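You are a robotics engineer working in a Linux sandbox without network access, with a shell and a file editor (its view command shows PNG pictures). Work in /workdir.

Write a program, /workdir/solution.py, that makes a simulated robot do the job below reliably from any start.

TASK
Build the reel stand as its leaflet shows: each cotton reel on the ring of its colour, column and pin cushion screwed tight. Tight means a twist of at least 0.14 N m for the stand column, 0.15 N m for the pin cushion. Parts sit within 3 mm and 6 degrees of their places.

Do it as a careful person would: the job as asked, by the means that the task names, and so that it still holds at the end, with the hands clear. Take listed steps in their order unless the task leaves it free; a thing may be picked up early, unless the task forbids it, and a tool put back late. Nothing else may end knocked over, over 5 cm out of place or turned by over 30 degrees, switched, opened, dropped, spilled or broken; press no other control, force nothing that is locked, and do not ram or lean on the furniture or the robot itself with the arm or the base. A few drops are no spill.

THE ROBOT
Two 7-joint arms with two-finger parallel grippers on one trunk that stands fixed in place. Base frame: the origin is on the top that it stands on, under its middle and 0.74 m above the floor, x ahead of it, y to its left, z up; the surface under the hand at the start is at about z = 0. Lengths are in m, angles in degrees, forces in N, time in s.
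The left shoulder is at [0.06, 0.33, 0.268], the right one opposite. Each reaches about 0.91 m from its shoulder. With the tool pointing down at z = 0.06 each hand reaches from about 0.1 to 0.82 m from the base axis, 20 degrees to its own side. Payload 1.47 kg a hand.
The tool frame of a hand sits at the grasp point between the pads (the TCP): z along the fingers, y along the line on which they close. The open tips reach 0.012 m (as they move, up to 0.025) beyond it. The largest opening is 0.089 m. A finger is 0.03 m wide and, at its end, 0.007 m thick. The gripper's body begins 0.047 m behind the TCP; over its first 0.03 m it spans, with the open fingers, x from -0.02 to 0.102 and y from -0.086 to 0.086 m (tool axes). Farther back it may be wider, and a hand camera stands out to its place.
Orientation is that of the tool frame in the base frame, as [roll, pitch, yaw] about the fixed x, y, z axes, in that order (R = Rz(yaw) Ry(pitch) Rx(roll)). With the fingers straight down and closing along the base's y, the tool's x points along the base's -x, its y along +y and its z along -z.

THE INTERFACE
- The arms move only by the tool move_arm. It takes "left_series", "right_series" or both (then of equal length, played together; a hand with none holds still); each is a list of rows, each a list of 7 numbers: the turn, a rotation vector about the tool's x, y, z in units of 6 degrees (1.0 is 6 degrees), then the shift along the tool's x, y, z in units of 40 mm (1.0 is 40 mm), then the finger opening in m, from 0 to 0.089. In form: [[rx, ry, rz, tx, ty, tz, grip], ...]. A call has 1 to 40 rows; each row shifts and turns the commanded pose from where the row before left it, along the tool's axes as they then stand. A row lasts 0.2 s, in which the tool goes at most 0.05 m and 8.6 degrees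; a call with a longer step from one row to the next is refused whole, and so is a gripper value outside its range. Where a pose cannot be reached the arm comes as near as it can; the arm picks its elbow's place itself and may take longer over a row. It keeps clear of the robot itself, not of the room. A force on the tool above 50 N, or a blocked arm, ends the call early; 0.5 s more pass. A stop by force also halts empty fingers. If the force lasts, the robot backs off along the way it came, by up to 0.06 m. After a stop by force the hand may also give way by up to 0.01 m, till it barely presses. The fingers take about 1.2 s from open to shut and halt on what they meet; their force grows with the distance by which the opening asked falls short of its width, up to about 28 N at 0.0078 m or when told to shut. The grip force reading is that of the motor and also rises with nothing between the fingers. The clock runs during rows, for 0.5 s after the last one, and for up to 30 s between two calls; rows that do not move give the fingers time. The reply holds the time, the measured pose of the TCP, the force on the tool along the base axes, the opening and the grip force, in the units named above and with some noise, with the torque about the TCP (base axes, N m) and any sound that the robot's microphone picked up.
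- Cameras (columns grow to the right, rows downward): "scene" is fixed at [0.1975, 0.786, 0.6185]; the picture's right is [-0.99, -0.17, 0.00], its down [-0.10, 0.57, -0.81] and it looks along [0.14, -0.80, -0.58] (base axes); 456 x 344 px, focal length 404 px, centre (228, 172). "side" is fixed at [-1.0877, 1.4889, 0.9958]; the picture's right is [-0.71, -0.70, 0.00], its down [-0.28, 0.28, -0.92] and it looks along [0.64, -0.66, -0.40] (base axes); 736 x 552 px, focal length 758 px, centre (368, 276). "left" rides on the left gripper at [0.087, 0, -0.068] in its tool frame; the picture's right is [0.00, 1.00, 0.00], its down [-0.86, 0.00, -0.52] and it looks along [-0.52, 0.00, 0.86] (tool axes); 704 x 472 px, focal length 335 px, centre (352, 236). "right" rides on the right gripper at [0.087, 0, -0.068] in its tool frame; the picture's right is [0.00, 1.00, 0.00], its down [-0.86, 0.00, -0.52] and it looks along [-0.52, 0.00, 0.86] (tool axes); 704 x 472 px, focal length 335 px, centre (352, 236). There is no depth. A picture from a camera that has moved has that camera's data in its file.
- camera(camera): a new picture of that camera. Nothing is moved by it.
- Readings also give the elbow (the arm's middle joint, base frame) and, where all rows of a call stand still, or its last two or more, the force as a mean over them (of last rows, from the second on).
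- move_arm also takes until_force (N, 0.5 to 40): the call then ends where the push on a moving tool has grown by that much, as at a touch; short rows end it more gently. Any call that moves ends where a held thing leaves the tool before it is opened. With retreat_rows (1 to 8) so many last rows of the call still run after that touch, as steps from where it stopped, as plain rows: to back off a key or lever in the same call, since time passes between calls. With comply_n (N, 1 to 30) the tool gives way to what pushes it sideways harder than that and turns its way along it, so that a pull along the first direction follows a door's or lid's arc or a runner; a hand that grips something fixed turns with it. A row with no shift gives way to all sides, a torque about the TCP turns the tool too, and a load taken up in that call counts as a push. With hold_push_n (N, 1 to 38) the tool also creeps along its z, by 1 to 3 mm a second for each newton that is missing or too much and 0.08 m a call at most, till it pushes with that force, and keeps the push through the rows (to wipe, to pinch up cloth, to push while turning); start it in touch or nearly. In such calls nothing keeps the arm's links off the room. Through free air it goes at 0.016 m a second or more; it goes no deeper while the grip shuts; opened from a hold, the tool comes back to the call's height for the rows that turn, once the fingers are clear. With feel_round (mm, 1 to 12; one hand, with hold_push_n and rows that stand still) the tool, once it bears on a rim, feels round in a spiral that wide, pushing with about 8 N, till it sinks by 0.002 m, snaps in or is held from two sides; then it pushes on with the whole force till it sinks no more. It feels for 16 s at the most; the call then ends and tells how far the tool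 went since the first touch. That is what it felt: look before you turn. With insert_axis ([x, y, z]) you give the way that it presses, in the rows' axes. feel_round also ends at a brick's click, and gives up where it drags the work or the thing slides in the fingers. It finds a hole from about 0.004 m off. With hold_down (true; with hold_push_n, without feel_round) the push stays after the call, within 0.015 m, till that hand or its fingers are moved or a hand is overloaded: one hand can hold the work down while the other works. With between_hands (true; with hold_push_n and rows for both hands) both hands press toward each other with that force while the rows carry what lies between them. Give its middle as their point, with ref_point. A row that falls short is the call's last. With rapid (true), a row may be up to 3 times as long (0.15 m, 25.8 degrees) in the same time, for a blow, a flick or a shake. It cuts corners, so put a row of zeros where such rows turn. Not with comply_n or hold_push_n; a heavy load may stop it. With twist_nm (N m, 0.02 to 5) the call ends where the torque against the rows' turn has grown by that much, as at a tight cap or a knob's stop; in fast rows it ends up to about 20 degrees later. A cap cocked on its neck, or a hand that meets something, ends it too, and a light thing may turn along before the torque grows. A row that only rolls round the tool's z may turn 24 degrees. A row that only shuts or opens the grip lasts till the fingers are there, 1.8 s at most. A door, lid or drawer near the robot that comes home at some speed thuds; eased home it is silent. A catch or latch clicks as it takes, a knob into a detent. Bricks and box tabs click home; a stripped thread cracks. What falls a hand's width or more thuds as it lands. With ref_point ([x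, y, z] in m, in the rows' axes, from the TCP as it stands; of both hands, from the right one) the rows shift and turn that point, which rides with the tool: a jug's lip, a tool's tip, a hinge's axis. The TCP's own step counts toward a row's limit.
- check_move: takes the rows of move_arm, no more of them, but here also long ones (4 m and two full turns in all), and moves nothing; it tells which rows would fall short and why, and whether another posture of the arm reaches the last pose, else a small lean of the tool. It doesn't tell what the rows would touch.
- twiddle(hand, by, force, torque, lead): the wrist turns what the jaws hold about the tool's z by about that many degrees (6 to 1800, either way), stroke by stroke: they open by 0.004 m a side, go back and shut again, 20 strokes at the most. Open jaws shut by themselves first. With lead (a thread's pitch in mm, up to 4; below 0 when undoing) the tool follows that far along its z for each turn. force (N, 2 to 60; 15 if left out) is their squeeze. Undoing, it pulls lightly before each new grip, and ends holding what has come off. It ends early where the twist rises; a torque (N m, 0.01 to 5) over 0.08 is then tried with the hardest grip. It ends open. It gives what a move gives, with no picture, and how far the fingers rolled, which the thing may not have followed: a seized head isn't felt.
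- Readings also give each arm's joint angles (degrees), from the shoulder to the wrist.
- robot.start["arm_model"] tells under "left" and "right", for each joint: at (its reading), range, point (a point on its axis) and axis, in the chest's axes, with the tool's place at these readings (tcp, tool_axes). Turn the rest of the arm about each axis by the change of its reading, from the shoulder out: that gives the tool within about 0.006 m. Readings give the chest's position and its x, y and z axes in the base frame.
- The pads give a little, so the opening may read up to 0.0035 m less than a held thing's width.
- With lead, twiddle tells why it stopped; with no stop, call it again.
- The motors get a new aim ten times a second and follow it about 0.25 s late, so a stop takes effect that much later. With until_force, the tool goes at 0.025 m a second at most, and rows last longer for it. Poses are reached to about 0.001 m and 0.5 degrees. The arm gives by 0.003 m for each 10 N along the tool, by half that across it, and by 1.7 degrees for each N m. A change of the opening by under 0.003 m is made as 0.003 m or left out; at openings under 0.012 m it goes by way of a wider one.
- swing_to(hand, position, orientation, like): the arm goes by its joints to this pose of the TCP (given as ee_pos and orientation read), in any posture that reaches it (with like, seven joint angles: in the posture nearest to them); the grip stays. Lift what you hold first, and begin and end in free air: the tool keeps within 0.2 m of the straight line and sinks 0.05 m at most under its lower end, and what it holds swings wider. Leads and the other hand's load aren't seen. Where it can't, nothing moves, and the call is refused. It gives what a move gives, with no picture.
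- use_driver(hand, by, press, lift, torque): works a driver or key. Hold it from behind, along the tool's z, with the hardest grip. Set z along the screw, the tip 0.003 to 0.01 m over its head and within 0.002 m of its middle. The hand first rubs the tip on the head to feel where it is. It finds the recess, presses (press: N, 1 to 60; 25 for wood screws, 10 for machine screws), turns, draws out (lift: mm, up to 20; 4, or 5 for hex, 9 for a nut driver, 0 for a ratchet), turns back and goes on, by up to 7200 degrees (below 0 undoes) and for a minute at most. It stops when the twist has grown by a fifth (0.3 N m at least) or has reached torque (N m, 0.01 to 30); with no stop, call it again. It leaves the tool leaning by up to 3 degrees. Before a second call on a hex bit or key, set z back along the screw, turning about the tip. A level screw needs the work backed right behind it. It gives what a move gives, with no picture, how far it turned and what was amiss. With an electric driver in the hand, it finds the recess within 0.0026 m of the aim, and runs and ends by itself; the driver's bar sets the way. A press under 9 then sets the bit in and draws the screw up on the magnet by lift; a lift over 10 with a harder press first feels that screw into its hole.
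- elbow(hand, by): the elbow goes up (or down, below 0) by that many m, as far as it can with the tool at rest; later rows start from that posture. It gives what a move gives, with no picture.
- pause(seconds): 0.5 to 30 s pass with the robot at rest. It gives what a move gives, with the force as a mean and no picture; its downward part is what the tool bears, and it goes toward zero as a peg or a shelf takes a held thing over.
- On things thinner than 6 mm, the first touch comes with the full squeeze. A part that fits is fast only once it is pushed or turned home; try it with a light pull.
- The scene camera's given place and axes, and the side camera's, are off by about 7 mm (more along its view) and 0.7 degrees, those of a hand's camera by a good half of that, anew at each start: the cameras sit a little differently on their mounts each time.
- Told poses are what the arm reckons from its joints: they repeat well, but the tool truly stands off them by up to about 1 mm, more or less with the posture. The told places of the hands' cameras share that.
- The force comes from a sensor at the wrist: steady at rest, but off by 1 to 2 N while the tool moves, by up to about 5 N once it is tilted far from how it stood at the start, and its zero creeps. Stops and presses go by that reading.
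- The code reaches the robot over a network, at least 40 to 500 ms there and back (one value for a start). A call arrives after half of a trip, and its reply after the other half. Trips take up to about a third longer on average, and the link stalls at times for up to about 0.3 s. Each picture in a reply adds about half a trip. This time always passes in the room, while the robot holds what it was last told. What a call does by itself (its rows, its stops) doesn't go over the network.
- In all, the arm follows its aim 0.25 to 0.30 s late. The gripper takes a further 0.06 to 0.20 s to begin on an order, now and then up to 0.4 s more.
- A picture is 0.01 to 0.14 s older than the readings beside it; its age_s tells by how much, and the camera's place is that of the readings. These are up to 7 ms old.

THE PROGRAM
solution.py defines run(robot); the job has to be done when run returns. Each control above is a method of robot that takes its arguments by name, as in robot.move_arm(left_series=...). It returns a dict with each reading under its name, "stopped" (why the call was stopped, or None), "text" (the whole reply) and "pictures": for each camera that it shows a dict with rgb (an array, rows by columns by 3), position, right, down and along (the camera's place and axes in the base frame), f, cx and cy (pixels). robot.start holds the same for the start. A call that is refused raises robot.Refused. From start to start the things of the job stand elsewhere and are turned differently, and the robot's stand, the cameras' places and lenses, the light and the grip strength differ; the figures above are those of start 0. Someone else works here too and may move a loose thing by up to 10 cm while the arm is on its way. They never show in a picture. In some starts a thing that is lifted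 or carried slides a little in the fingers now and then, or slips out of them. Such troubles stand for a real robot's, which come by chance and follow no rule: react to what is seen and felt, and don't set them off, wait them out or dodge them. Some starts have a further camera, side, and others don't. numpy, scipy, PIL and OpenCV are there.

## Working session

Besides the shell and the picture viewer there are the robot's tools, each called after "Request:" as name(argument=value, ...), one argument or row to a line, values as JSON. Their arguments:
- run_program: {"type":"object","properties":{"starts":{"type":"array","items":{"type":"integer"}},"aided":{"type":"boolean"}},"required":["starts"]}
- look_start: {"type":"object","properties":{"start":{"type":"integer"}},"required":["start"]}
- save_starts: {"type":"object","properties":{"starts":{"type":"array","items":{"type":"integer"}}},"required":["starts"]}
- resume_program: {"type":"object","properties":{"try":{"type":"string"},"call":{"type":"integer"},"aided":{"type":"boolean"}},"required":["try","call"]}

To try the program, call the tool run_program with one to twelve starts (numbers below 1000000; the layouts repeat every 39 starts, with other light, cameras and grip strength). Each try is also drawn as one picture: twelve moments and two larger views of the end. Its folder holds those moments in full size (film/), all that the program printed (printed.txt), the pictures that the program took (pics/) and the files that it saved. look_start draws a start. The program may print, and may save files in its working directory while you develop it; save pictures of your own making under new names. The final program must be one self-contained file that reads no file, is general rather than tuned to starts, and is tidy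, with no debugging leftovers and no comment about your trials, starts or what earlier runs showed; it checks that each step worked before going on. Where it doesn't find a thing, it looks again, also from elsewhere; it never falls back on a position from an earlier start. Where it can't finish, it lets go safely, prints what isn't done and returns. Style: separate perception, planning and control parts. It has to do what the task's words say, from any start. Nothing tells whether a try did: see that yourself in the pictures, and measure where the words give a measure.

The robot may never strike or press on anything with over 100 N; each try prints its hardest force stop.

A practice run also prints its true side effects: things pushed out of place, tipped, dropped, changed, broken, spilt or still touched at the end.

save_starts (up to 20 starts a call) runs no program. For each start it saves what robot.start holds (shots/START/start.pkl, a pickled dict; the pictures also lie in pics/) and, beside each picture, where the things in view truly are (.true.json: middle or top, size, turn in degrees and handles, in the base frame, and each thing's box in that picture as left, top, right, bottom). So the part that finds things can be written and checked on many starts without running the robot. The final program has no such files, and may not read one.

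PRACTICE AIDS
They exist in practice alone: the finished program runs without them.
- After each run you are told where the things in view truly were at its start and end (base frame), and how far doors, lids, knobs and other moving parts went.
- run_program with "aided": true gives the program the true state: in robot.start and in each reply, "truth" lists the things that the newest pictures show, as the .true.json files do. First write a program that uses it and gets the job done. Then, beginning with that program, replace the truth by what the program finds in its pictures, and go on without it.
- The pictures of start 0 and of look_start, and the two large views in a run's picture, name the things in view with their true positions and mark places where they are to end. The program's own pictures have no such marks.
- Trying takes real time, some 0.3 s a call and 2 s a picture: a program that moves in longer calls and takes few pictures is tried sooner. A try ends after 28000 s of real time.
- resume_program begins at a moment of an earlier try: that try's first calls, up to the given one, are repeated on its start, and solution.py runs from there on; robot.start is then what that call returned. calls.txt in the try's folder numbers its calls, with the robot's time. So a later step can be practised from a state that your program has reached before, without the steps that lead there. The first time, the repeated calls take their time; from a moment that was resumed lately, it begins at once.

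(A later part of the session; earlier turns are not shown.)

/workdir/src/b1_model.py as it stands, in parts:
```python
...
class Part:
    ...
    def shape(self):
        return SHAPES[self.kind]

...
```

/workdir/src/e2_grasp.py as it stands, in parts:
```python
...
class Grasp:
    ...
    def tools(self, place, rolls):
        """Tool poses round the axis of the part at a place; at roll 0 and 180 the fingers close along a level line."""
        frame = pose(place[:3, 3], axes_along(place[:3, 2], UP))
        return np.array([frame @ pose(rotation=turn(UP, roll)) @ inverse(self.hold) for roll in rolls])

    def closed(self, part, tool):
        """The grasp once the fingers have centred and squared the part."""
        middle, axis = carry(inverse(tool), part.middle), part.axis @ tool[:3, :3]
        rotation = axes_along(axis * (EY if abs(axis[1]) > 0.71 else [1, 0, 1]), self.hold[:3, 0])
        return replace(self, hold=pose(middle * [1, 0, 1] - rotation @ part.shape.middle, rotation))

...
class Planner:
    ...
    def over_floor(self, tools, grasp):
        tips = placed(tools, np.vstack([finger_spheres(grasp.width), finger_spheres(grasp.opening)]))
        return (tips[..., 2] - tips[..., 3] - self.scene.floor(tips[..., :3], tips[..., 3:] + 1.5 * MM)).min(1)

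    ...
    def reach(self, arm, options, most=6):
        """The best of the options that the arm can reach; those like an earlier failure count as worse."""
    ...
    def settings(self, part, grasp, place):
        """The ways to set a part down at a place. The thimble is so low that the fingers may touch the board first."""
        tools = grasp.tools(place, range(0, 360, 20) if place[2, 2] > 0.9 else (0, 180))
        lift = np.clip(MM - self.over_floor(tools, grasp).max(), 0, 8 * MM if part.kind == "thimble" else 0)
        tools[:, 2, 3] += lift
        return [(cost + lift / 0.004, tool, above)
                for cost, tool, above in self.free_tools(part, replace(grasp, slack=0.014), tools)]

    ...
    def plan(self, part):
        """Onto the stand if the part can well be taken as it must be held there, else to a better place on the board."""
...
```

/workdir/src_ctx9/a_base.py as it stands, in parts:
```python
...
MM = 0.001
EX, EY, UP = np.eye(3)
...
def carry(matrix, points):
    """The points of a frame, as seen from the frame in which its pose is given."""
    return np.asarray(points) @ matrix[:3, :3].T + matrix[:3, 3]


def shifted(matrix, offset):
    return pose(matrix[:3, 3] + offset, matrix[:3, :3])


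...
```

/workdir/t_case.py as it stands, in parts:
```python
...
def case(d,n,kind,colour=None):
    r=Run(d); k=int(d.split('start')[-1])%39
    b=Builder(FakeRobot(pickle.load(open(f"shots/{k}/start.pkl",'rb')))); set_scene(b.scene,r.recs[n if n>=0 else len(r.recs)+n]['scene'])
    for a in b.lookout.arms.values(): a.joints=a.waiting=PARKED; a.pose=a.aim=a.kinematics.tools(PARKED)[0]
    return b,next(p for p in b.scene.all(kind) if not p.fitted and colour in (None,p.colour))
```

```bash
cd /workdir && cat src/h_handle.py src/i_build.py
```

```text
# =============================================================================
# Control: taking, setting down, fitting and screwing
# =============================================================================

class Handler:
    """The moves that touch a part. Each checks its outcome and raises a Setback if that is amiss."""

    def __init__(self, lookout):
        self.lookout, self.scene, self.planner = lookout, lookout.scene, lookout.planner

    def approach(self, arm, reach):
        self.planner.latest = [(arm, reach.tool)]
        self.lookout.travel(arm, reach.above, reach.joints)

    @staticmethod
    def go_round(arm, grasp, tool):
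        """From above the tool pose, go down to it with the fingers open."""
        arm.grip = grasp.opening
        arm.glide(shifted(tool, way_up(tool)), rest=5)
        if not arm.move(tool, step=0.004, until_force=7) and separation(arm.pose, tool)[0] > 2.5 * MM:
            raise Setback("the fingers met something on their way down")

    def close_on(self, arm, part, grasp, tool):
        self.go_round(arm, grasp, tool)
        arm.set_grip(0.0)
        arm.load, arm.grasp = part, grasp.closed(part, arm.pose)
        if not arm.holding:
            arm.load = None
            arm.set_grip(grasp.opening)
            raise Setback("the fingers did not close on it as they should")

    def take(self, plan, part):
        arm, grasp = plan.arm, plan.grasp
        self.approach(arm, plan.reach)
        self.lookout.confirm(arm, part)
        self.close_on(arm, part, grasp, grasp.aligned(plan.reach.tool, part.pose))
        arm.glide(shifted(arm.aim, way_up(arm.aim)), step=0.012)

    def release(self, arm, way_out, slack=0.014):
        part = arm.load
        part.pose, arm.load = arm.pose @ arm.grasp.hold, None
        arm.set_grip(min(arm.grasp.width + slack, WIDE_OPEN))
        self.withdraw(arm, way_out)

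    @staticmethod
    def withdraw(arm, way_out):
        arm.glide(shifted(arm.aim, way_out), step=0.012)
        arm.set_grip(WIDE_OPEN)

    def set_down(self, arm, tilt):
        """Put the load on a free place of the board, at the given tilt; it is let go where it first touches."""
        part = arm.load
        reach = self.planner.to_floor(arm, part, arm.grasp, self.planner.places(part, tilt))
        if not reach:
            raise Setback("there is no place to set it down")
        meant = reach.tool @ arm.grasp.hold
        self.approach(arm, reach)
        with suppress(Setback):
            self.lookout.read_load(arm)
        tool = arm.grasp.aligned(reach.tool, meant)
        if arm.move(shifted(tool, 8 * MM * UP), step=0.004, swivel=3, until_force=6):
            arm.move(shifted(tool, -8 * MM * UP), step=MM, until_force=3.5)
        self.release(arm, HOVER * UP)

    def push(self, plan, part):
        """Shove a part along with the shut fingers; if they come down on it, they drag it under a light pressure."""
        arm, tool = plan.arm, plan.reach.tool
        self.approach(arm, plan.reach)
        arm.set_grip(0.0)
        arm.glide(shifted(tool, 0.025 * UP), step=0.005, until_force=6)
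        if not arm.move(shifted(tool, -0.5 * MM * UP), step=2 * MM, until_force=4):
            if separation(arm.pose, tool)[0] > 6 * MM:
                raise Setback("the fingers met something on their way down")
            arm.move(shifted(arm.pose, -1.5 * MM * UP))
        start = arm.pose[:3, 3]
        arm.move(shifted(arm.aim, plan.shift), step=0.003, until_force=10)
        part.pose = shifted(part.pose, arm.pose[:3, 3] - start)
        self.withdraw(arm, HOVER * UP)

    def bring_over_seat(self, arm):
        """Carry the load to above the stand and look; the way out from its seat."""
        part = arm.load
        for _ in range(4):
            reach = self.planner.to_seat(arm, part, arm.grasp)
            if not reach:
                raise Setback("it cannot be brought to its seat as it is held")
            before = arm.grasp.hold
            self.approach(arm, reach)
            view = self.lookout.read_load(arm)
            foot_moved = self.lookout.read_foot([view], [part])
            if part.kind == "reel" and recolour([view], self.scene, part):
                continue
            if not foot_moved and separation(before, arm.grasp.hold)[1] < 5:
                return reach.above[:3, 3] - reach.tool[:3, 3]
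        raise Setback("the part or the stand keeps moving")

    def insert(self, arm):
        """Bring the load onto its mate, down to its seat or to where its thread begins; the way out from there."""
        part, scene = arm.load, self.scene
        way_out, fitting = self.bring_over_seat(arm), FITTINGS[part.kind]
        if np.linalg.norm(way_out) > look_height(part) + 0.02:
            arm.glide(arm.grasp.aligned(arm.aim, scene.seat(part, look_height(part))), step=0.005, until_force=8)
            if self.lookout.read_foot([self.lookout.read_load(arm)], [part]):
                raise Setback("the stand has moved")
        for attempt in range(5):
            arm.glide(arm.grasp.aligned(arm.aim, scene.seat(part, fitting.entry + 12 * MM)), step=0.005, rest=1, until_force=10)
            self.press_home(arm)
            if not self.gone_in(arm):
                self.lookout.read_bearing(arm)
                if attempt and np.hypot(*self.shortfall(arm)[:2]) < 2 * MM:
                    inward = -scene.foot.axis @ arm.pose[:3, :3]
                    arm.move(rest=6, hold_push_n=9, feel_round=2 + attempt, insert_axis=inward.tolist())
                    if not self.gone_in(arm):
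                        self.lookout.read_bearing(arm)
            if self.gone_in(arm):
                return way_out
            arm.glide(shifted(arm.aim, 8 * MM * UP), step=0.004)
        raise Setback("it does not go onto its mate")

    def shortfall(self, arm):
        """Where the load is, seen from the end of its way in."""
        if not arm.holding:
            raise Setback("it slipped out of the fingers")
        end = self.scene.seat(arm.load, FITTINGS[arm.load.kind].thread)
        return carry(inverse(end), (arm.pose @ arm.grasp.hold)[:3, 3])

    def gone_in(self, arm):
        return self.shortfall(arm)[2] < max(2.5 * MM, FITTINGS[arm.load.kind].way_in - 7 * MM)

    def press_home(self, arm):
        """Go down gently until the load bears on something, and on more firmly if it is past the rim by then."""
        fitting = FITTINGS[arm.load.kind]
        beyond = arm.grasp.aligned(arm.aim, self.scene.seat(arm.load, fitting.thread - 3 * MM))
        for force in (5, 9, 9):
            if arm.move(beyond, step=1.5 * MM, until_force=force) \
                    or not 2 * MM < self.shortfall(arm)[2] < fitting.way_in - 2 * MM:
                return

    def centre_on(self, arm):
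        """Leave the load on its thread, with the hand in line with it."""
        part, grasp = arm.load, top_grasps(arm.load)[0]
        part.pose, arm.load = self.scene.seat(part, FITTINGS[part.kind].thread), None
        coaxial = grasp.aligned(arm.aim, part.pose)
        if np.linalg.norm(np.cross((arm.pose - coaxial)[:3, 3], part.axis)) > 1.2 * MM or separation(arm.pose, coaxial)[1] > 2:
            arm.set_grip(grasp.opening)
            arm.glide(coaxial, step=0.003, swivel=2, rest=1)

    def screw(self, arm, part):
        """Screw the part between the fingers tight; they end open round it."""
        fitting = FITTINGS[part.kind]
        left, confirmed = 360 * (fitting.thread / fitting.pitch + 3), 0
        while left > 0 and confirmed < 2:
            rolled, tight = arm.twiddle(40 if confirmed else 540, fitting.pitch, TIGHT, 12)
            confirmed = confirmed + 1 if tight else 0
            left -= max(rolled, 40)
        if confirmed < 2:
            raise Setback("it does not get tight")

    def fit(self, arm):
        """Put the load on the stand and see that it is home."""
        part = arm.load
        way_out = self.insert(arm)
        if FITTINGS[part.kind].thread:
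            self.centre_on(arm)
            self.screw(arm, part)
            self.withdraw(arm, way_out + 0.02 * UP)
        else:
            self.release(arm, way_out, slack=0.007)
        self.check_home(arm, part)

    def tighten(self, part):
        """Screw on a part that is on its thread already; to lift it would lift the stand."""
        plan = self.planner.plan_tightening(part)
        if not plan:
            raise Setback("it cannot be reached on the stand")
        arm, height = plan.arm, (part.at(0) - self.scene.seat(part)[:3, 3]) @ part.axis
        self.approach(arm, plan.reach)
        if self.lookout.read_foot([self.lookout.look(arm)], [part]):
            raise Setback("the stand has moved")
        self.go_round(arm, plan.grasp, plan.grasp.aligned(plan.reach.tool, self.scene.seat(part, height)))
        self.screw(arm, part)
        self.withdraw(arm, HOVER * UP)
        self.check_home(arm, part)

    def check_home(self, arm, part):
        part.pose = self.scene.seat(part)
        view = self.lookout.look(arm)
        with suppress(Setback):
            self.lookout.read_foot([view], [part])
        if not self.lookout.is_home([view], part) and not self.lookout.is_home(self.lookout.look_at_foot(), part):
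            raise Setback("it is not home")
        part.pose, part.fitted = self.scene.seat(part), True

    def drag_foot(self, shift):
        foot, plan = self.scene.foot, self.planner.plan_drag(shift)
        if not plan:
            raise Setback("its stud cannot be reached")
        arm = plan.arm
        self.approach(arm, plan.reach)
        if self.lookout.read_foot([self.lookout.look(arm)]):
            raise Setback("it has moved")
        end = foot.at(0) + shift
        end[2] = BOARD_SIZE[2] * (self.scene.inside_board(end) > 0)
        self.close_on(arm, foot, plan.grasp, plan.grasp.aligned(plan.reach.tool, foot.pose))
        try:
            arm.move(arm.grasp.aligned(arm.aim, pose(end)), step=0.003, swivel=1, rest=2, until_force=35)
        finally:
            before, held, arm.load = foot.pose, arm.pose @ arm.grasp.hold, None
            self.scene.move_foot(pose(held[:3, 3], axes_along(held[:3, 2], before[:3, 0])))
            arm.set_grip(plan.grasp.opening)
        self.withdraw(arm, HOVER * UP)

    def recover(self):
        """After a setback: have both hands empty, open and well above the table."""
        for arm in self.lookout.arms.values():
            part = arm.load
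            if part:
                arm.pause()
                part.pose = arm.pose @ arm.grasp.hold
            if arm.holding:
                self.rise(arm)
                for tilt in (next_tilt(part), 90, part.tilt):
                    with suppress(Setback):
                        if arm.holding:
                            self.set_down(arm, tilt)
            if arm.holding:
                arm.move(shifted(arm.aim, -arm.pose[2, 3] * UP), step=0.003, until_force=4)
                arm.set_grip(arm.grasp.opening)
            if arm.load:
                part.pose = rest_pose(part.shape, self.scene, carry(arm.pose @ arm.grasp.hold, part.shape.middle), 0, 90)
                arm.load = None
            if not arm.grip:
                arm.set_grip(arm.opening + 0.01)
            self.rise(arm)
            arm.set_grip(WIDE_OPEN)

    @staticmethod
    def rise(arm):
        arm.aim = arm.pose if separation(arm.pose, arm.aim)[0] > 6 * MM else arm.aim
        if arm.pose[2, 3] < 0.2:
            arm.move(shifted(arm.aim, (0.22 - arm.pose[2, 3]) * UP), step=0.012)
# =============================================================================
# The job
# =============================================================================

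class Builder:
    """Goes through the leaflet's steps in their order."""

    ROUNDS = 4
    HARD = 12  # the cost of a plan above which room is made first

    def __init__(self, robot):
        self.lookout = Lookout(robot)
        self.handler = Handler(self.lookout)
        self.scene, self.planner = self.lookout.scene, self.lookout.planner

    def attempt(self, name, action, *arguments):
        """Do something; after a setback, clear the hands and tell so."""
        try:
            action(*arguments)
        except Setback as setback:
            print(f"Setback with {name}: {setback}.")
            self.planner.note_outcome(False)
            with suppress(Setback):
                self.handler.recover()
            return False
        self.planner.note_outcome(True)
        return True

    def lay_foot_flat(self):
        shift = self.planner.foot_shift()
        if shift is not None:
            try:
                self.handler.drag_foot(shift)
            finally:
                self.handler.recover()
                with suppress(Setback):
                    self.lookout.look_at_foot()
            self.lookout.calibrate()
        if self.scene.foot.tilt > LEVEL:
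            raise Setback("it does not lie flat")

    def make_room(self, part):
        """Move the nearest loose neighbour of a part that is hard to take, else the part itself. False if neither can be."""
        neighbours = [other for other in self.scene.loose() if other is not part and other.kind != "pin"]
        neighbour = min(neighbours, key=lambda other: part.distance(other.hull()).min(), default=None)
        if neighbour and part.distance(neighbour.hull()).min() < 0.06:
            self.lookout.locate(neighbour)
            plan = self.planner.plan_move(neighbour)
            if plan:
                self.handler.take(plan, neighbour)
                self.handler.set_down(plan.arm, plan.tilt)
                return True
        plan = self.planner.plan_push(part)
        if plan:
            self.handler.push(plan, part)
        return bool(plan)

    def mount(self, part):
        """Bring a part onto the stand, first turning it upright if need be."""
        scene = self.scene
        for _ in range(5):
            self.lookout.locate(part)
            if FITTINGS[part.kind].thread and scene.on_mate(part):
                self.handler.tighten(part)
                return
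            if scene.on_mate(part) and self.lookout.is_home(self.lookout.close_ups[part], part):
                part.pose, part.fitted = scene.seat(part), True
                return
            plan = self.planner.plan(part)
            if (not plan or plan.cost > self.HARD) and self.make_room(part):
                continue
            if not plan:
                raise Setback("there is no way to take it")
            self.handler.take(plan, part)
            if plan.tilt is None:
                self.handler.fit(plan.arm)
                return
            self.handler.set_down(plan.arm, plan.tilt)
        raise Setback("it does not stay upright")

    def mount_all(self, kind):
        """A part that fails twice running is left until the others of its kind have had their turn."""
        for _ in range(self.ROUNDS):
            for part in self.scene.all(kind):
                any(part.fitted or self.attempt(f"the {part.name}", self.mount, part) for _ in range(2))
        return all(part.fitted for part in self.scene.all(kind))

    def check_stand(self):
        views = self.lookout.look_at_foot()
        for part in self.scene.parts:
            if part.kind in ("reel", "thimble", "dish", "cushion") and not self.lookout.is_home(views, part):
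                print(f"The {part.name} does not seem to be home.")

    def build(self):
        """Returns what is not done."""
        if not any(self.attempt("the survey", self.lookout.survey) for _ in range(3)):
            return ["everything, as the parts were not found"]
        any(self.attempt("the foot", self.lay_foot_flat) for _ in range(3))
        if all(map(self.mount_all, FITTINGS)):
            self.attempt("the last check", self.check_stand)
        return [f"the {part.name}" for kind in FITTINGS for part in self.scene.all(kind) if not part.fitted]

    def clear_hands(self):
        for arm in sorted(self.lookout.arms.values(), key=lambda arm: arm.parked):
            self.attempt(f"clearing the {arm.name} hand", self.lookout.park, arm)


def run(robot):
    builder = Builder(robot)
    missing = builder.build()
    builder.clear_hands()
    print("Not done: " + ", ".join(missing) + "." if missing else "The reel stand is built.")
```

```bash
cd /workdir && cat exp/log.py exp/resume.py exp/common.py lib.py t_case.py t_push.py ed.py; cat runs/025_start601/log.txt | cut -c1-220 | head -120
```

```text
# ---- development logging
_S=dict(n=0,truth=[],t=0,calls=0,lo=None)
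def L(*a):
    with open('log.txt','a') as f: print('%5.0f c%d p%d'%(_S['t'],_S['calls'],_S['n']),*a,file=f)
def mm(v): return '('+','.join('%.1f'%(x*1000) for x in v)+')'
def terr(part,place=None):
    p=part if place is None else replace(part,pose=place)
    c=[t for t in _S['truth'] if KINDS.get(t['name'])==p.kind]
    if not c: return ''
    t=min(c,key=lambda t:np.linalg.norm(np.array(t['centre'])-p.middle))
    return 'err%s tilt %.0f/%.0f'%(mm(p.middle-t['centre']),p.tilt,t['tilt'])
def wrap(owner,name,after=None,before=None):
    g=globals(); f=getattr(owner,name) if owner else g[name]
    def w(*a,**k):
        if before: before(*a,**k)
        t=_time.process_time(); r=f(*a,**k); _S['dt']=_time.process_time()-t
        if after: after(r,*a,**k)
        return r
    if owner: setattr(owner,name,w)
    else: g[name]=w
def _ord(self,control,**k):
    _S['calls']+=1
    try: _ord0(self,control,**k)
    except Refusal as e:
        L('REFUSED',self.name,{x:(np.round(v,3).tolist() if x in('position','like') else '') for x,v in k.items()},str(e)[:200]); raise
    _S['t']=self.reply['time']
    txt=[l for l in note(self) if l.strip() and not l.startswith('truth')]
    if self.stopped or len(txt)>0: L('  reply',self.name,[x for x in k if 'series' not in x],mm(self.pose[:3,3]),'op %.4f'%self.opening,'F',np.round(self.reply[self.name+'_ft_force'],1),' | '.join(txt).replace('the force on the tool changed by as much as was asked','TOUCH').split('; the commanded')[0][:330])
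_ord0=Arm._order; Arm._order=_ord
def _pic(self):
    r=self.robot.camera(camera=self.name); _S['calls']+=1; _S['truth']=r.get('truth',[]); return r['pictures'][self.name]
Arm.picture=_pic
def _look(v,lo,arm):
    v.n=_S['n']
    with open('views.pkl','ab') as f:
        pickle.dump(dict(n=_S['n'],hand=arm.name,tool=v.tool,opening=v.opening,mount=v.camera.mount,cast=v.camera.cast,hulls=v.robot_hulls,f=v.focal,c=v.centre,truth=_S['truth'],scene=scene_state(lo.scene),load=arm.load and (lo.scene.parts.index(arm.load) if arm.load in lo.scene.parts else -1),hold=arm.load and arm.grasp.hold,call=_S['calls'],joints=arm.joints),f)
    _S['n']+=1
wrap(Lookout,'look',_look)
def ns(views): return [v.n for v in views] if len(views)<5 else '%d..%d'%(views[0].n,views[-1].n)
wrap(None,'find_part',lambda r,views,sc,p,*a:L('find',p.name,ns(views),mm(carry(r[0],p.shape.middle)),'m %.2f'%r[1],terr(p,r[0]) if len(views)<5 else 'tilt %.0f'%replace(p,pose=r[0]).tilt))
wrap(None,'find_on_mates',lambda r,views,sc,p:r[1]>0.2 and L('onmate',p.name,ns(views),'off',mm(carry(inverse(sc.seat(p)),carry(r[0],p.shape.middle))-p.shape.middle),'m %.2f'%r[1],terr(p,r[0])))
wrap(None,'find_lodged',lambda r,views,sc,p,h:L('LODGED',p.name,getattr(h,'kind','block'),ns(views),mm(carry(r[0],p.shape.middle)),'m %.2f'%r[1],terr(p,r[0]),'dt %.0f'%_S['dt']))
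wrap(None,'find_in_hand',lambda r,view,p,hold:L('inhand',p.name,view.n,'shift',mm(carry(r[0],p.shape.middle)-carry(hold,p.shape.middle)),'ang %.1f'%angle_between(r[0][:3,2],hold[:3,2]),'m %.2f'%r[1],terr(p,view.tool@r[0]),'| before',terr(p,view.tool@hold)))
wrap(Lookout,'is_home',lambda r,lo,views,p:L('is_home',p.name,r))
wrap(Lookout,'confirm',lambda r,lo,arm,p:L('confirmed',p.name,terr(p),'m %.2f'%_S['pm']))
wrap(None,'polished',lambda r,*a:_S.update(pm=r[1]))
wrap(None,'fit_outline',lambda r,*a,**k:_S.update(fit=r))
wrap(Lookout,'read_foot',lambda r,lo,views,*a,**k:L('foot',ns(views),mm(lo.scene.foot.middle),'yaw %.1f'%bearing(lo.scene.foot.pose[:3,0]),'sup %.2f n %d'%(_S['fit'].support,_S['fit'].count),terr(lo.scene.foot),'MOVED' if r else ''))
wrap(Lookout,'calibrate',lambda r,lo,*a:L('calib',*[(mm((x.camera.mount-CAMERA_MOUNT)[:3,3]),'%.2f deg'%separation(x.camera.mount,CAMERA_MOUNT)[1]) for x in lo.arms.values()],terr(lo.scene.foot)))
for _n in ('find_board','find_block','find_leaflet','find_foot'): wrap(None,_n,lambda r,*a,_n=_n:L(_n,mm(r[0].pose[:3,3]),'%.0f'%bearing(r[0].pose[:3,0]),'m %.2f'%r[1]))
wrap(Planner,'plan',lambda r,pl,p:L('PLAN',p.name,mm(p.middle),'t%.0f az%.0f'%(p.tilt,bearing(p.axis)),'->',r and (r.tilt,r.arm.name,'cost %.1f lean %.0f open %.3f'%(r.cost,r.grasp.lean,r.grasp.opening)),'dt %.0f'%_S['dt']))
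wrap(Handler,'press_home',lambda r,h,arm:L('press_home',arm.holding and h.gone_in(arm),'z over seat',mm(carry(inverse(h.scene.seat(arm.load)),(arm.pose@arm.grasp.hold)[:3,3]))))
wrap(None,'find_on_rim',lambda r,view,p,hold,h:L('onrim',p.name,view.n,'shift',mm((view.tool@r[0]-view.tool@hold)[:3,3]),'ang %.1f'%angle_between(r[0][:3,2],hold[:3,2]),'m %.2f'%r[1],terr(p,view.tool@r[0]),'| before',terr(p,view.tool@hold)))
wrap(None,'recolour',lambda r,views,sc,p:r and L('RECOLOUR',p.name))
wrap(Handler,'drag_foot',before=lambda h,s:L('DRAG',mm(s)))
wrap(Arm,'set_grip',lambda r,arm,o:o==0 and L('shut',arm.name,mm(arm.pose[:3,3]),'op %.4f'%arm.opening))
wrap(Handler,'recover',before=lambda h:L('RECOVER',repr(sys.exc_info()[1]),[f.name for f in traceback.extract_tb(sys.exc_info()[2]) if f.name not in('w','attempt')]))
wrap(Lookout,'sweep',before=lambda lo:L('SWEEP'))
import sys
_run=run
def run(robot):
    try: _run(robot)
    except Exception:
        L(traceback.format_exc()); print(traceback.format_exc()[-900:])
    L('END cpu %.0f'%_time.process_time()); print('robot time %.0f calls %d pics %d cpu %.0f'%(_S['t'],_S['calls'],_S['n'],_time.process_time()))
wrap(Planner,'plan_push',lambda r,pl,p:L('PUSHPLAN',p.name,r and (r.arm.name,'cost %.1f'%r.cost,mm(r.shift),mm(r.reach.tool[:3,3]),r.reach.tool[:3,2].round(2)),'dt %.0f'%_S['dt']))
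# ---- development: go on from the scene that an earlier run had at a given view
def _restore(lo):
    recs=[]
    with open('/workdir/runs/%s/views.pkl'%RESUME[0],'rb') as f:
        while True:
            try: recs.append(pickle.load(f))
            except EOFError: break
    rec=recs[RESUME[1]]; set_scene(lo.scene,rec['scene']); lo.sweeps=1
    for r in recs[:RESUME[1]+1]:
        cam=lo.arms[r['hand']].camera; cam.mount,cam.cast=r['mount'],r['cast']
    for a in lo.arms.values():
        if np.abs(a.joints-PARKED).max()>0.3: a.waiting=PARKED
Lookout.survey=_restore
_init0=Kinematics.__init__
_arm0=Arm.__init__
def _arm(self,robot,name):
    if 'arm_model' not in robot.start:
        st=pickle.load(open('/workdir/shots/%d/start.pkl'%(int(RESUME[0].split('start')[-1])%39),'rb'))
        robot.start['arm_model']=st['arm_model']
    _arm0(self,robot,name)
Arm.__init__=_arm
# ---- development helpers
import pickle, json, re, time as _time, traceback
np.set_printoptions(precision=4, suppress=True, linewidth=160)
KINDS={'round stand foot':'foot','reel pin':'pin','cotton reel':'reel','steel thimble':'thimble','button dish':'dish','stand column':'column','pin cushion':'cushion'}
def note(arm):
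    return [l for l in arm.reply['text'].split('\n') if not re.match(r'(left|right)[_ ]|chest|time',l)]
def true_part(t,azimuth=None):
    k=KINDS[t['name']]; c=np.array(t['centre'])
    az=t['yaw'] if azimuth is None else azimuth
    a=heading(az)*np.sin(np.radians(t['tilt']))+UP*np.cos(np.radians(t['tilt']))
    R=axes_along(a,heading(t['yaw']+90))
    return Part(k,pose(c-a*t['size'][2]/2,R))
def true_scene(things):
    sc=Scene()
    sc.parts=[true_part(t) for t in things if t['name'] in KINDS]
    sc.foot=sc.all('foot')[0]; sc.parts.remove(sc.foot)
    pins=sorted(sc.all('pin'),key=lambda p:p.pose[1,3]); mid=pins[2].pose[:3,3]; d=unit(pins[-1].pose[:3,3]-pins[0].pose[:3,3])
    R=turn(UP,bearing(d)-90)
    sc.block=Box(pose([mid[0],mid[1],0.009],R),BLOCK_SIZE)
    sc.board=Box(pose(mid*[1,1,0]-R@[0.075,0.205,0],R),BOARD_SIZE)
    lf=[t for t in things if 'leaflet' in t['name']]
    if lf:
        R2=turn(UP,lf[0]['yaw']+90); sc.leaflet=Leaflet(pose(np.array(lf[0]['centre'])*[1,1,0]-R2@[0.0965,0,0],R2))
    else: sc.leaflet=Leaflet(pose(carry(sc.board.pose,[0.165,-0.03,0])))
    return sc
def scene_state(sc):
    return dict(board=sc.board and sc.board.pose,block=sc.block and sc.block.pose,leaflet=sc.leaflet and sc.leaflet.pose,foot=sc.foot and sc.foot.pose,parts=[(p.kind,p.pose,p.colour,p.fitted) for p in sc.parts])
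def set_scene(sc,s):
    if s['board'] is not None: sc.board,sc.block,sc.leaflet,sc.foot=Box(s['board'],BOARD_SIZE),Box(s['block'],BLOCK_SIZE),Leaflet(s['leaflet']),Part('foot',s['foot'])
    sc.parts[:]=[Part(*p) for p in s['parts']]
    return sc
import glob
for _f in sorted(glob.glob('/workdir/src/*.py'))+['/workdir/exp/common.py']: exec(compile(open(_f).read(),_f,'exec'))
from vis import save
from data import load
def overlay(view,things,pad=12,size=360,outline=None,body=None):
    """crop around things[0] with its model edges"""
    E=[carry(t.pose,visible_edges(view,t,t.pose,outline or (foot_edges if t.kind=='foot' else turned_edges),()).points) for t in things]
    if not len(E[0]): return np.zeros((size,size,3),np.uint8)
    uv=view.project(E[0]); c=(uv.min(0)+uv.max(0))/2; r=(uv.max(0)-uv.min(0)).max()/2+pad; k=size/(2*r)
    M=np.array([[k,0,k*(r-c[0]+0.5)-0.5],[0,k,k*(r-c[1]+0.5)-0.5]])
    im=cv2.warpAffine(view.rgb,M,(size,size),flags=cv2.INTER_CUBIC)
    for e in E:
        for p in (view.project(e)-c+r)*k-0.5: cv2.circle(im,tuple(np.round(p*16).astype(int).tolist()),14,(0,255,255),-1,cv2.LINE_AA,4)
    return im
from PIL import Image
class Run:
    def __init__(s,d):
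        s.d=f'/workdir/runs/{d}' if not d.startswith('/') else d; s.recs=[]
        with open(s.d+'/views.pkl','rb') as f:
            while True:
                try: s.recs.append(pickle.load(f))
                except EOFError: break
        s.pics=[p for p in sorted(glob.glob(s.d+'/pics/*.png'),key=lambda p:int(p.split('/')[-1].split('_')[0])) if not p.split('/')[-1].startswith('000_')]
        s.cams={}
        for r in s.recs: s.cams[r['hand']]=Camera(r['mount'],r['cast'])
    def view(s,n):
        r=s.recs[n]; v=View(dict(rgb=np.array(Image.open(s.pics[n]).convert('RGB')),f=r['f'],cx=r['c'][0],cy=r['c'][1]),s.cams[r['hand']],r['tool'],r['opening'],r['hulls']); v.n=n; v.truth=r['truth']; return v
    def scene(s,n): return set_scene(Scene(),s.recs[n]['scene'])
def terr(p,truth,place=None):
    p=p if place is None else replace(p,pose=place)
    c=[t for t in truth if KINDS.get(t['name'])==p.kind]
    if not c: return np.full(3,np.nan)
    t=min(c,key=lambda t:np.linalg.norm(np.array(t['centre'])-p.middle)); return (p.middle-t['centre'])*1000
import time, sys
from stress import *
def case(d,n,kind,colour=None):
    r=Run(d); k=int(d.split('start')[-1])%39
    b=Builder(FakeRobot(pickle.load(open(f"shots/{k}/start.pkl",'rb')))); set_scene(b.scene,r.recs[n if n>=0 else len(r.recs)+n]['scene'])
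    for a in b.lookout.arms.values(): a.joints=a.waiting=PARKED; a.pose=a.aim=a.kinematics.tools(PARKED)[0]
    return b,next(p for p in b.scene.all(kind) if not p.fitted and colour in (None,p.colour))
from t_case import *
def show(b,p,n=3):
    for i in range(n):
        t=time.time(); sh=b.planner.shoves(p); pl=b.planner.plan_push(p)
        print('   ',p.name,p.middle,round(p.tilt),near(b,p),'shoves',len(sh),[(round(bearing(s)),round(np.linalg.norm(s)*1000)) for c,s in sh[:4]],'->',pl and (pl.arm.name,'cost %.1f reach %.1f'%(pl.cost,pl.reach.cost),round(bearing(pl.shift)),round(np.linalg.norm(pl.shift)*1000),'z',pl.reach.tool[:3,2].round(2)),'%.0fs'%(time.time()-t))
        if not pl: return False
        p.pose=rest_pose(p.shape,b.scene,p.middle+pl.shift,bearing(p.axis),90 if p.tilt>25 else 0)
        if b.scene.foot.distance(p.hull()).min()<0.003 and b.scene.floor(p.middle)<0.02:
            d=unit((p.middle-b.scene.foot.middle)*[1,1,0])
            for k in range(60):
                q=replace(p,pose=shifted(p.pose,k*MM*d)); 
                if np.linalg.norm((carry(q.pose,q.shape.rings(8,0.005))-b.scene.foot.middle)[:,:2],axis=1).min()>0.077: break
            p.pose=rest_pose(p.shape,b.scene,q.middle,bearing(p.axis),90)
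        pl=b.planner.plan(p); print('       then',p.middle,near(b,p),pl and (pl.tilt,pl.arm.name,'%.1f %.1f'%(pl.cost,pl.reach.cost)))
        if pl: return True
if __name__=='__main__':
  for d,kind,c in [('024_start601','pin','blue'),('023_start505','pin','blue'),('023_start508','pin','red'),('023_start520','reel','green')]:
    print(d); show(*case(d,-1,kind,c))
def sub(path, old, new):
    path = path if '/' in path else __import__('glob').glob(f'/workdir/src/{path}_*.py')[0]
    s=open(path).read()
    assert s.count(old)==1, (path, old, s.count(old))
    open(path,'w').write(s.replace(old,new))
  759 c8 p2 find pin for the blue ring [0, 1] (284.6,-89.5,38.8) m 0.79 err(-0.4,-0.5,-0.2) tilt 90/90
  759 c8 p2 PLAN pin for the blue ring (284.6,-89.5,38.8) t90 az-130 -> None dt 16
  759 c8 p2 PUSHPLAN pin for the blue ring ('right', 'cost -1.2', '(-20.0,34.6,0.0)', '(292.6,-103.3,63.9)', array([ 0.17, -0.3 , -0.94])) dt 2
  788 c11 p2 shut right (292.3,-104.2,123.7) op 0.0000
  793 c13 p2   reply right ['until_force'] (292.7,-103.4,69.1) op 0.0000 F [0.2 0.  0.6] stopped in row 12 (right hand): TOUCH
  810 c24 p4 find pin for the blue ring [2, 3] (242.3,-62.1,13.1) m 0.65 err(3.3,3.9,0.1) tilt 91/90
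  810 c24 p4 onmate pin for the blue ring [2, 3] off (-88.8,-170.0,-4.2) m 0.23 err(32.1,175.5,-4.2) tilt 6/0
  810 c24 p4 PLAN pin for the blue ring (242.3,-62.1,13.1) t91 az-126 -> (90, 'right', 'cost 9.8 lean 90 open 0.022') dt 9
  822 c27 p5 confirmed pin for the blue ring err(2.3,2.8,-0.1) tilt 90/90 m 0.63
  829 c30 p5 shut right (241.3,-63.6,35.2) op 0.0080
  831 c31 p5 RECOVER Setback('there is no place to set it down') ['mount', 'set_down']
  864 c35 p5   reply right ['until_force'] (241.2,-63.9,35.4) op 0.0080 F [ 0.1 -0.6  0.9] stopped in row 24 (right hand): TOUCH
  879 c44 p7 find pin for the blue ring [5, 6] (238.6,-66.4,12.4) m 0.79 err(-0.4,-0.4,-0.6) tilt 90/90
  879 c44 p7 PLAN pin for the blue ring (238.6,-66.4,12.4) t90 az-126 -> None dt 16
  879 c44 p7 PUSHPLAN pin for the blue ring ('left', 'cost -0.6', '(-21.7,12.5,0.0)', '(248.6,-64.8,37.7)', array([ 0.33,  0.09, -0.94])) dt 1
  907 c49 p7 shut left (248.3,-64.9,97.4) op 0.0000
  928 c63 p9 find pin for the blue ring [7, 8] (218.8,-53.1,12.5) m 0.82 err(-0.2,-0.1,-0.5) tilt 90/90
  928 c63 p9 PLAN pin for the blue ring (218.8,-53.1,12.5) t90 az-126 -> (90, 'left', 'cost 6.7 lean 90 open 0.022') dt 6
  939 c67 p10 confirmed pin for the blue ring err(-0.1,-0.2,-0.2) tilt 90/90 m 0.69
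  948 c70 p10 shut left (218.7,-53.2,35.0) op 0.0076
  950 c71 p10 RECOVER Setback('there is no place to set it down') ['mount', 'set_down']
  979 c75 p10   reply left ['until_force'] (218.8,-53.2,34.7) op 0.0076 F [0.1 0.6 0.4] stopped in row 24 (left hand): TOUCH
  994 c85 p12 find pin for the blue ring [10, 11] (218.6,-53.2,12.2) m 0.80 err(-0.4,-0.2,-0.8) tilt 91/90
  994 c85 p12 PLAN pin for the blue ring (218.6,-53.2,12.2) t91 az-126 -> (90, 'left', 'cost 8.9 lean 90 open 0.022') dt 7
 1006 c89 p13 confirmed pin for the blue ring err(-0.2,-0.2,-0.4) tilt 91/90 m 0.75
 1014 c92 p13 shut left (235.2,-31.1,35.0) op 0.0076
 1015 c93 p13 RECOVER Setback('there is no place to set it down') ['mount', 'set_down']
 1041 c97 p13   reply left ['until_force'] (234.5,-30.1,35.0) op 0.0076 F [0.  0.6 0.7] stopped in row 23 (left hand): TOUCH
 1056 c107 p15 find pin for the blue ring [13, 14] (218.9,-53.1,12.4) m 0.81 err(-0.1,-0.1,-0.6) tilt 90/90
 1056 c107 p15 PLAN pin for the blue ring (218.9,-53.1,12.4) t90 az-126 -> (90, 'right', 'cost 9.1 lean 90 open 0.081') dt 7
 1074 c113 p16 confirmed pin for the blue ring err(0.2,-0.2,0.0) tilt 90/90 m 0.73
 1082 c116 p16 shut right (219.3,-53.9,29.2) op 0.0720
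 1092 c120 p17 inhand pin for the blue ring 16 shift (0.2,0.0,0.0) ang 0.1 m 0.64 err(0.6,0.1,0.1) tilt 90/90 | before err(0.4,0.2,0.1) tilt 90/90
 1099 c122 p17   reply right ['until_force'] (332.9,240.0,29.3) op 0.0720 F [ 0.  -0.2  0.7] stopped in row 11 (right hand): TOUCH
 1118 c134 p19 find pin for the blue ring [17, 18] (333.1,240.2,13.0) m 0.80 err(0.1,0.2,0.0) tilt 90/90
 1118 c134 p19 onmate pin for the blue ring [17, 18] off (-94.3,-209.9,-4.2) m 0.23 err(46.6,-102.3,35.8) tilt 6/90
 1118 c134 p19 PLAN pin for the blue ring (333.1,240.2,13.0) t90 az88 -> (None, 'left', 'cost 4.2 lean 45 open 0.022') dt 1
 1125 c137 p20 confirmed pin for the blue ring err(0.0,0.1,-0.2) tilt 90/90 m 0.77
 1133 c140 p20 shut left (334.6,274.7,29.6) op 0.0076
 1139 c144 p21 inhand pin for the blue ring 20 shift (0.3,-0.0,0.0) ang 0.1 m 0.49 err(0.0,-0.3,0.1) tilt 0/0 | before err(0.2,-0.2,0.3) tilt 0/0
 1139 c144 p21 foot [20] (324.3,-121.8,29.0) yaw -177.4 sup 0.53 n 82 err(3.3,6.2,-1.0) tilt 0/0 
 1145 c147 p22 inhand pin for the blue ring 21 shift (0.1,-0.0,-0.0) ang 0.1 m 0.51 err(-0.3,-0.2,-0.0) tilt 0/0 | before err(-0.3,-0.2,0.0) tilt 0/0
 1145 c147 p22 foot [21] (321.2,-127.4,29.0) yaw -174.7 sup 0.72 n 207 err(0.2,0.6,-1.0) tilt 0/0 MOVED
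 1145 c147 p22 RECOVER Setback('the stand has moved') ['mount', 'fit', 'insert']
 1152 c152 p23 inhand pin for the blue ring 22 shift (0.0,0.0,0.0) ang 0.0 m 0.44 err(0.3,-0.1,-0.3) tilt 0/0 | before err(0.3,-0.1,-0.2) tilt 0/0
 1159 c154 p23   reply left ['until_force'] (253.8,57.5,79.6) op 0.0076 F [-0.3  0.2  0.2] stopped in row 11 (left hand): TOUCH
 1173 c164 p25 find pin for the blue ring [23, 24] (270.4,54.6,44.4) m 0.77 err(0.4,-0.4,-0.6) tilt 0/0
 1173 c164 p25 PLAN pin for the blue ring (270.4,54.6,44.4) t0 az0 -> (None, 'right', 'cost 0.6 lean 0 open 0.022') dt 0
 1184 c170 p26 confirmed pin for the blue ring err(0.3,-0.6,-0.5) tilt 0/0 m 0.72
 1192 c173 p26 shut right (270.3,54.2,85.0) op 0.0080
 1197 c177 p27 inhand pin for the blue ring 26 shift (0.1,0.0,0.0) ang 0.1 m 0.53 err(-0.0,0.4,-0.5) tilt 0/0 | before err(-0.1,0.5,-0.5) tilt 0/0
 1197 c177 p27 foot [26] (321.1,-127.8,29.0) yaw -174.8 sup 0.84 n 218 err(0.1,0.2,-1.0) tilt 0/0 
 1203 c180 p28 inhand pin for the blue ring 27 shift (-0.0,0.0,0.0) ang 0.1 m 0.53 err(0.2,0.3,-0.2) tilt 0/0 | before err(0.3,0.3,-0.2) tilt 0/0
 1203 c180 p28 foot [27] (321.4,-127.8,29.0) yaw -174.8 sup 0.78 n 203 err(0.4,0.2,-1.0) tilt 0/0 
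 1210 c182 p28   reply right ['until_force'] (290.3,-83.1,93.0) op 0.0080 F [0.3 0.1 0.5] stopped in row 22 (right hand): TOUCH
 1210 c182 p28 press_home True z over seat (-0.1,-0.7,-0.5)
 1218 c187 p29 foot [28] (321.2,-127.9,29.0) yaw -174.8 sup 0.82 n 215 err(0.2,0.1,-1.0) tilt 0/0 
 1218 c187 p29 onmate pin for the blue ring [28] off (-0.1,-0.1,-0.3) m 0.63 err(0.3,-0.6,-0.3) tilt 0/0
 1218 c187 p29 is_home pin for the blue ring True
 1222 c188 p29 END cpu 115
```

```bash
cd /workdir && export OMP_NUM_THREADS=1 OPENBLAS_NUM_THREADS=1 && cat > t_noplace.py <<'E'
from t_case import *
b,p=case('025_start601',9,'pin','blue')
pl=b.planner.plan(p); print(pl.tilt,pl.cost,pl.arm.name,pl.grasp.hold[:3,3],pl.grasp.width)
arm=pl.arm
print('pick over floor',b.planner.over_floor(pl.reach.tool[None],pl.grasp), p.middle)
places=b.planner.places(p,90)
print(len(places))
for q in places: print(carry(q,p.shape.middle),q[:3,2], b.planner.over_floor(pl.grasp.tools(q,(0,180)),pl.grasp), len(b.planner.settings(p,pl.grasp,q)))
for dz in (0,0.5,1,-0.5):
    g=pl.grasp.closed(p,shifted(pl.reach.tool,-dz*MM*UP))
    print(dz,g.hold[:3,3],[ (b.planner.over_floor(g.tools(q,(0,180)),g).round(4),len(b.planner.settings(p,g,q))) for q in places])
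E
python3 t_noplace.py
```

```text
90 7.12867351026892 left [0.036  0.     0.0227] 0.008
pick over floor [0.0008] [ 0.2188 -0.0531  0.0125]
4
[0.3331 0.2411 0.013 ] [0.0407 0.9992 0.    ] [-0.079   0.0013] 1
[0.3074 0.2421 0.013 ] [0.0407 0.9992 0.    ] [-0.079   0.0013] 1
[ 0.3596 -0.3785  0.013 ] [-0.0407 -0.9992  0.    ] [-0.079   0.0013] 1
[ 0.3338 -0.3775  0.013 ] [-0.0407 -0.9992  0.    ] [-0.079   0.0013] 1
0 [ 0.036  -0.      0.0227] [(array([-0.079 ,  0.0013]), 1), (array([-0.079 ,  0.0013]), 1), (array([-0.079 ,  0.0013]), 1), (array([-0.079 ,  0.0013]), 1)]
0.5 [ 0.036  -0.      0.0222] [(array([-0.0785,  0.0008]), 0), (array([-0.0785,  0.0008]), 0), (array([-0.0785,  0.0008]), 0), (array([-0.0785,  0.0008]), 0)]
1 [ 0.036  -0.      0.0217] [(array([-0.078 ,  0.0003]), 0), (array([-0.078 ,  0.0003]), 0), (array([-0.078 ,  0.0003]), 0), (array([-0.078 ,  0.0003]), 0)]
-0.5 [ 0.036  -0.      0.0232] [(array([-0.0795,  0.0018]), 1), (array([-0.0795,  0.0018]), 1), (array([-0.0795,  0.0018]), 1), (array([-0.0795,  0.0018]), 1)]
```

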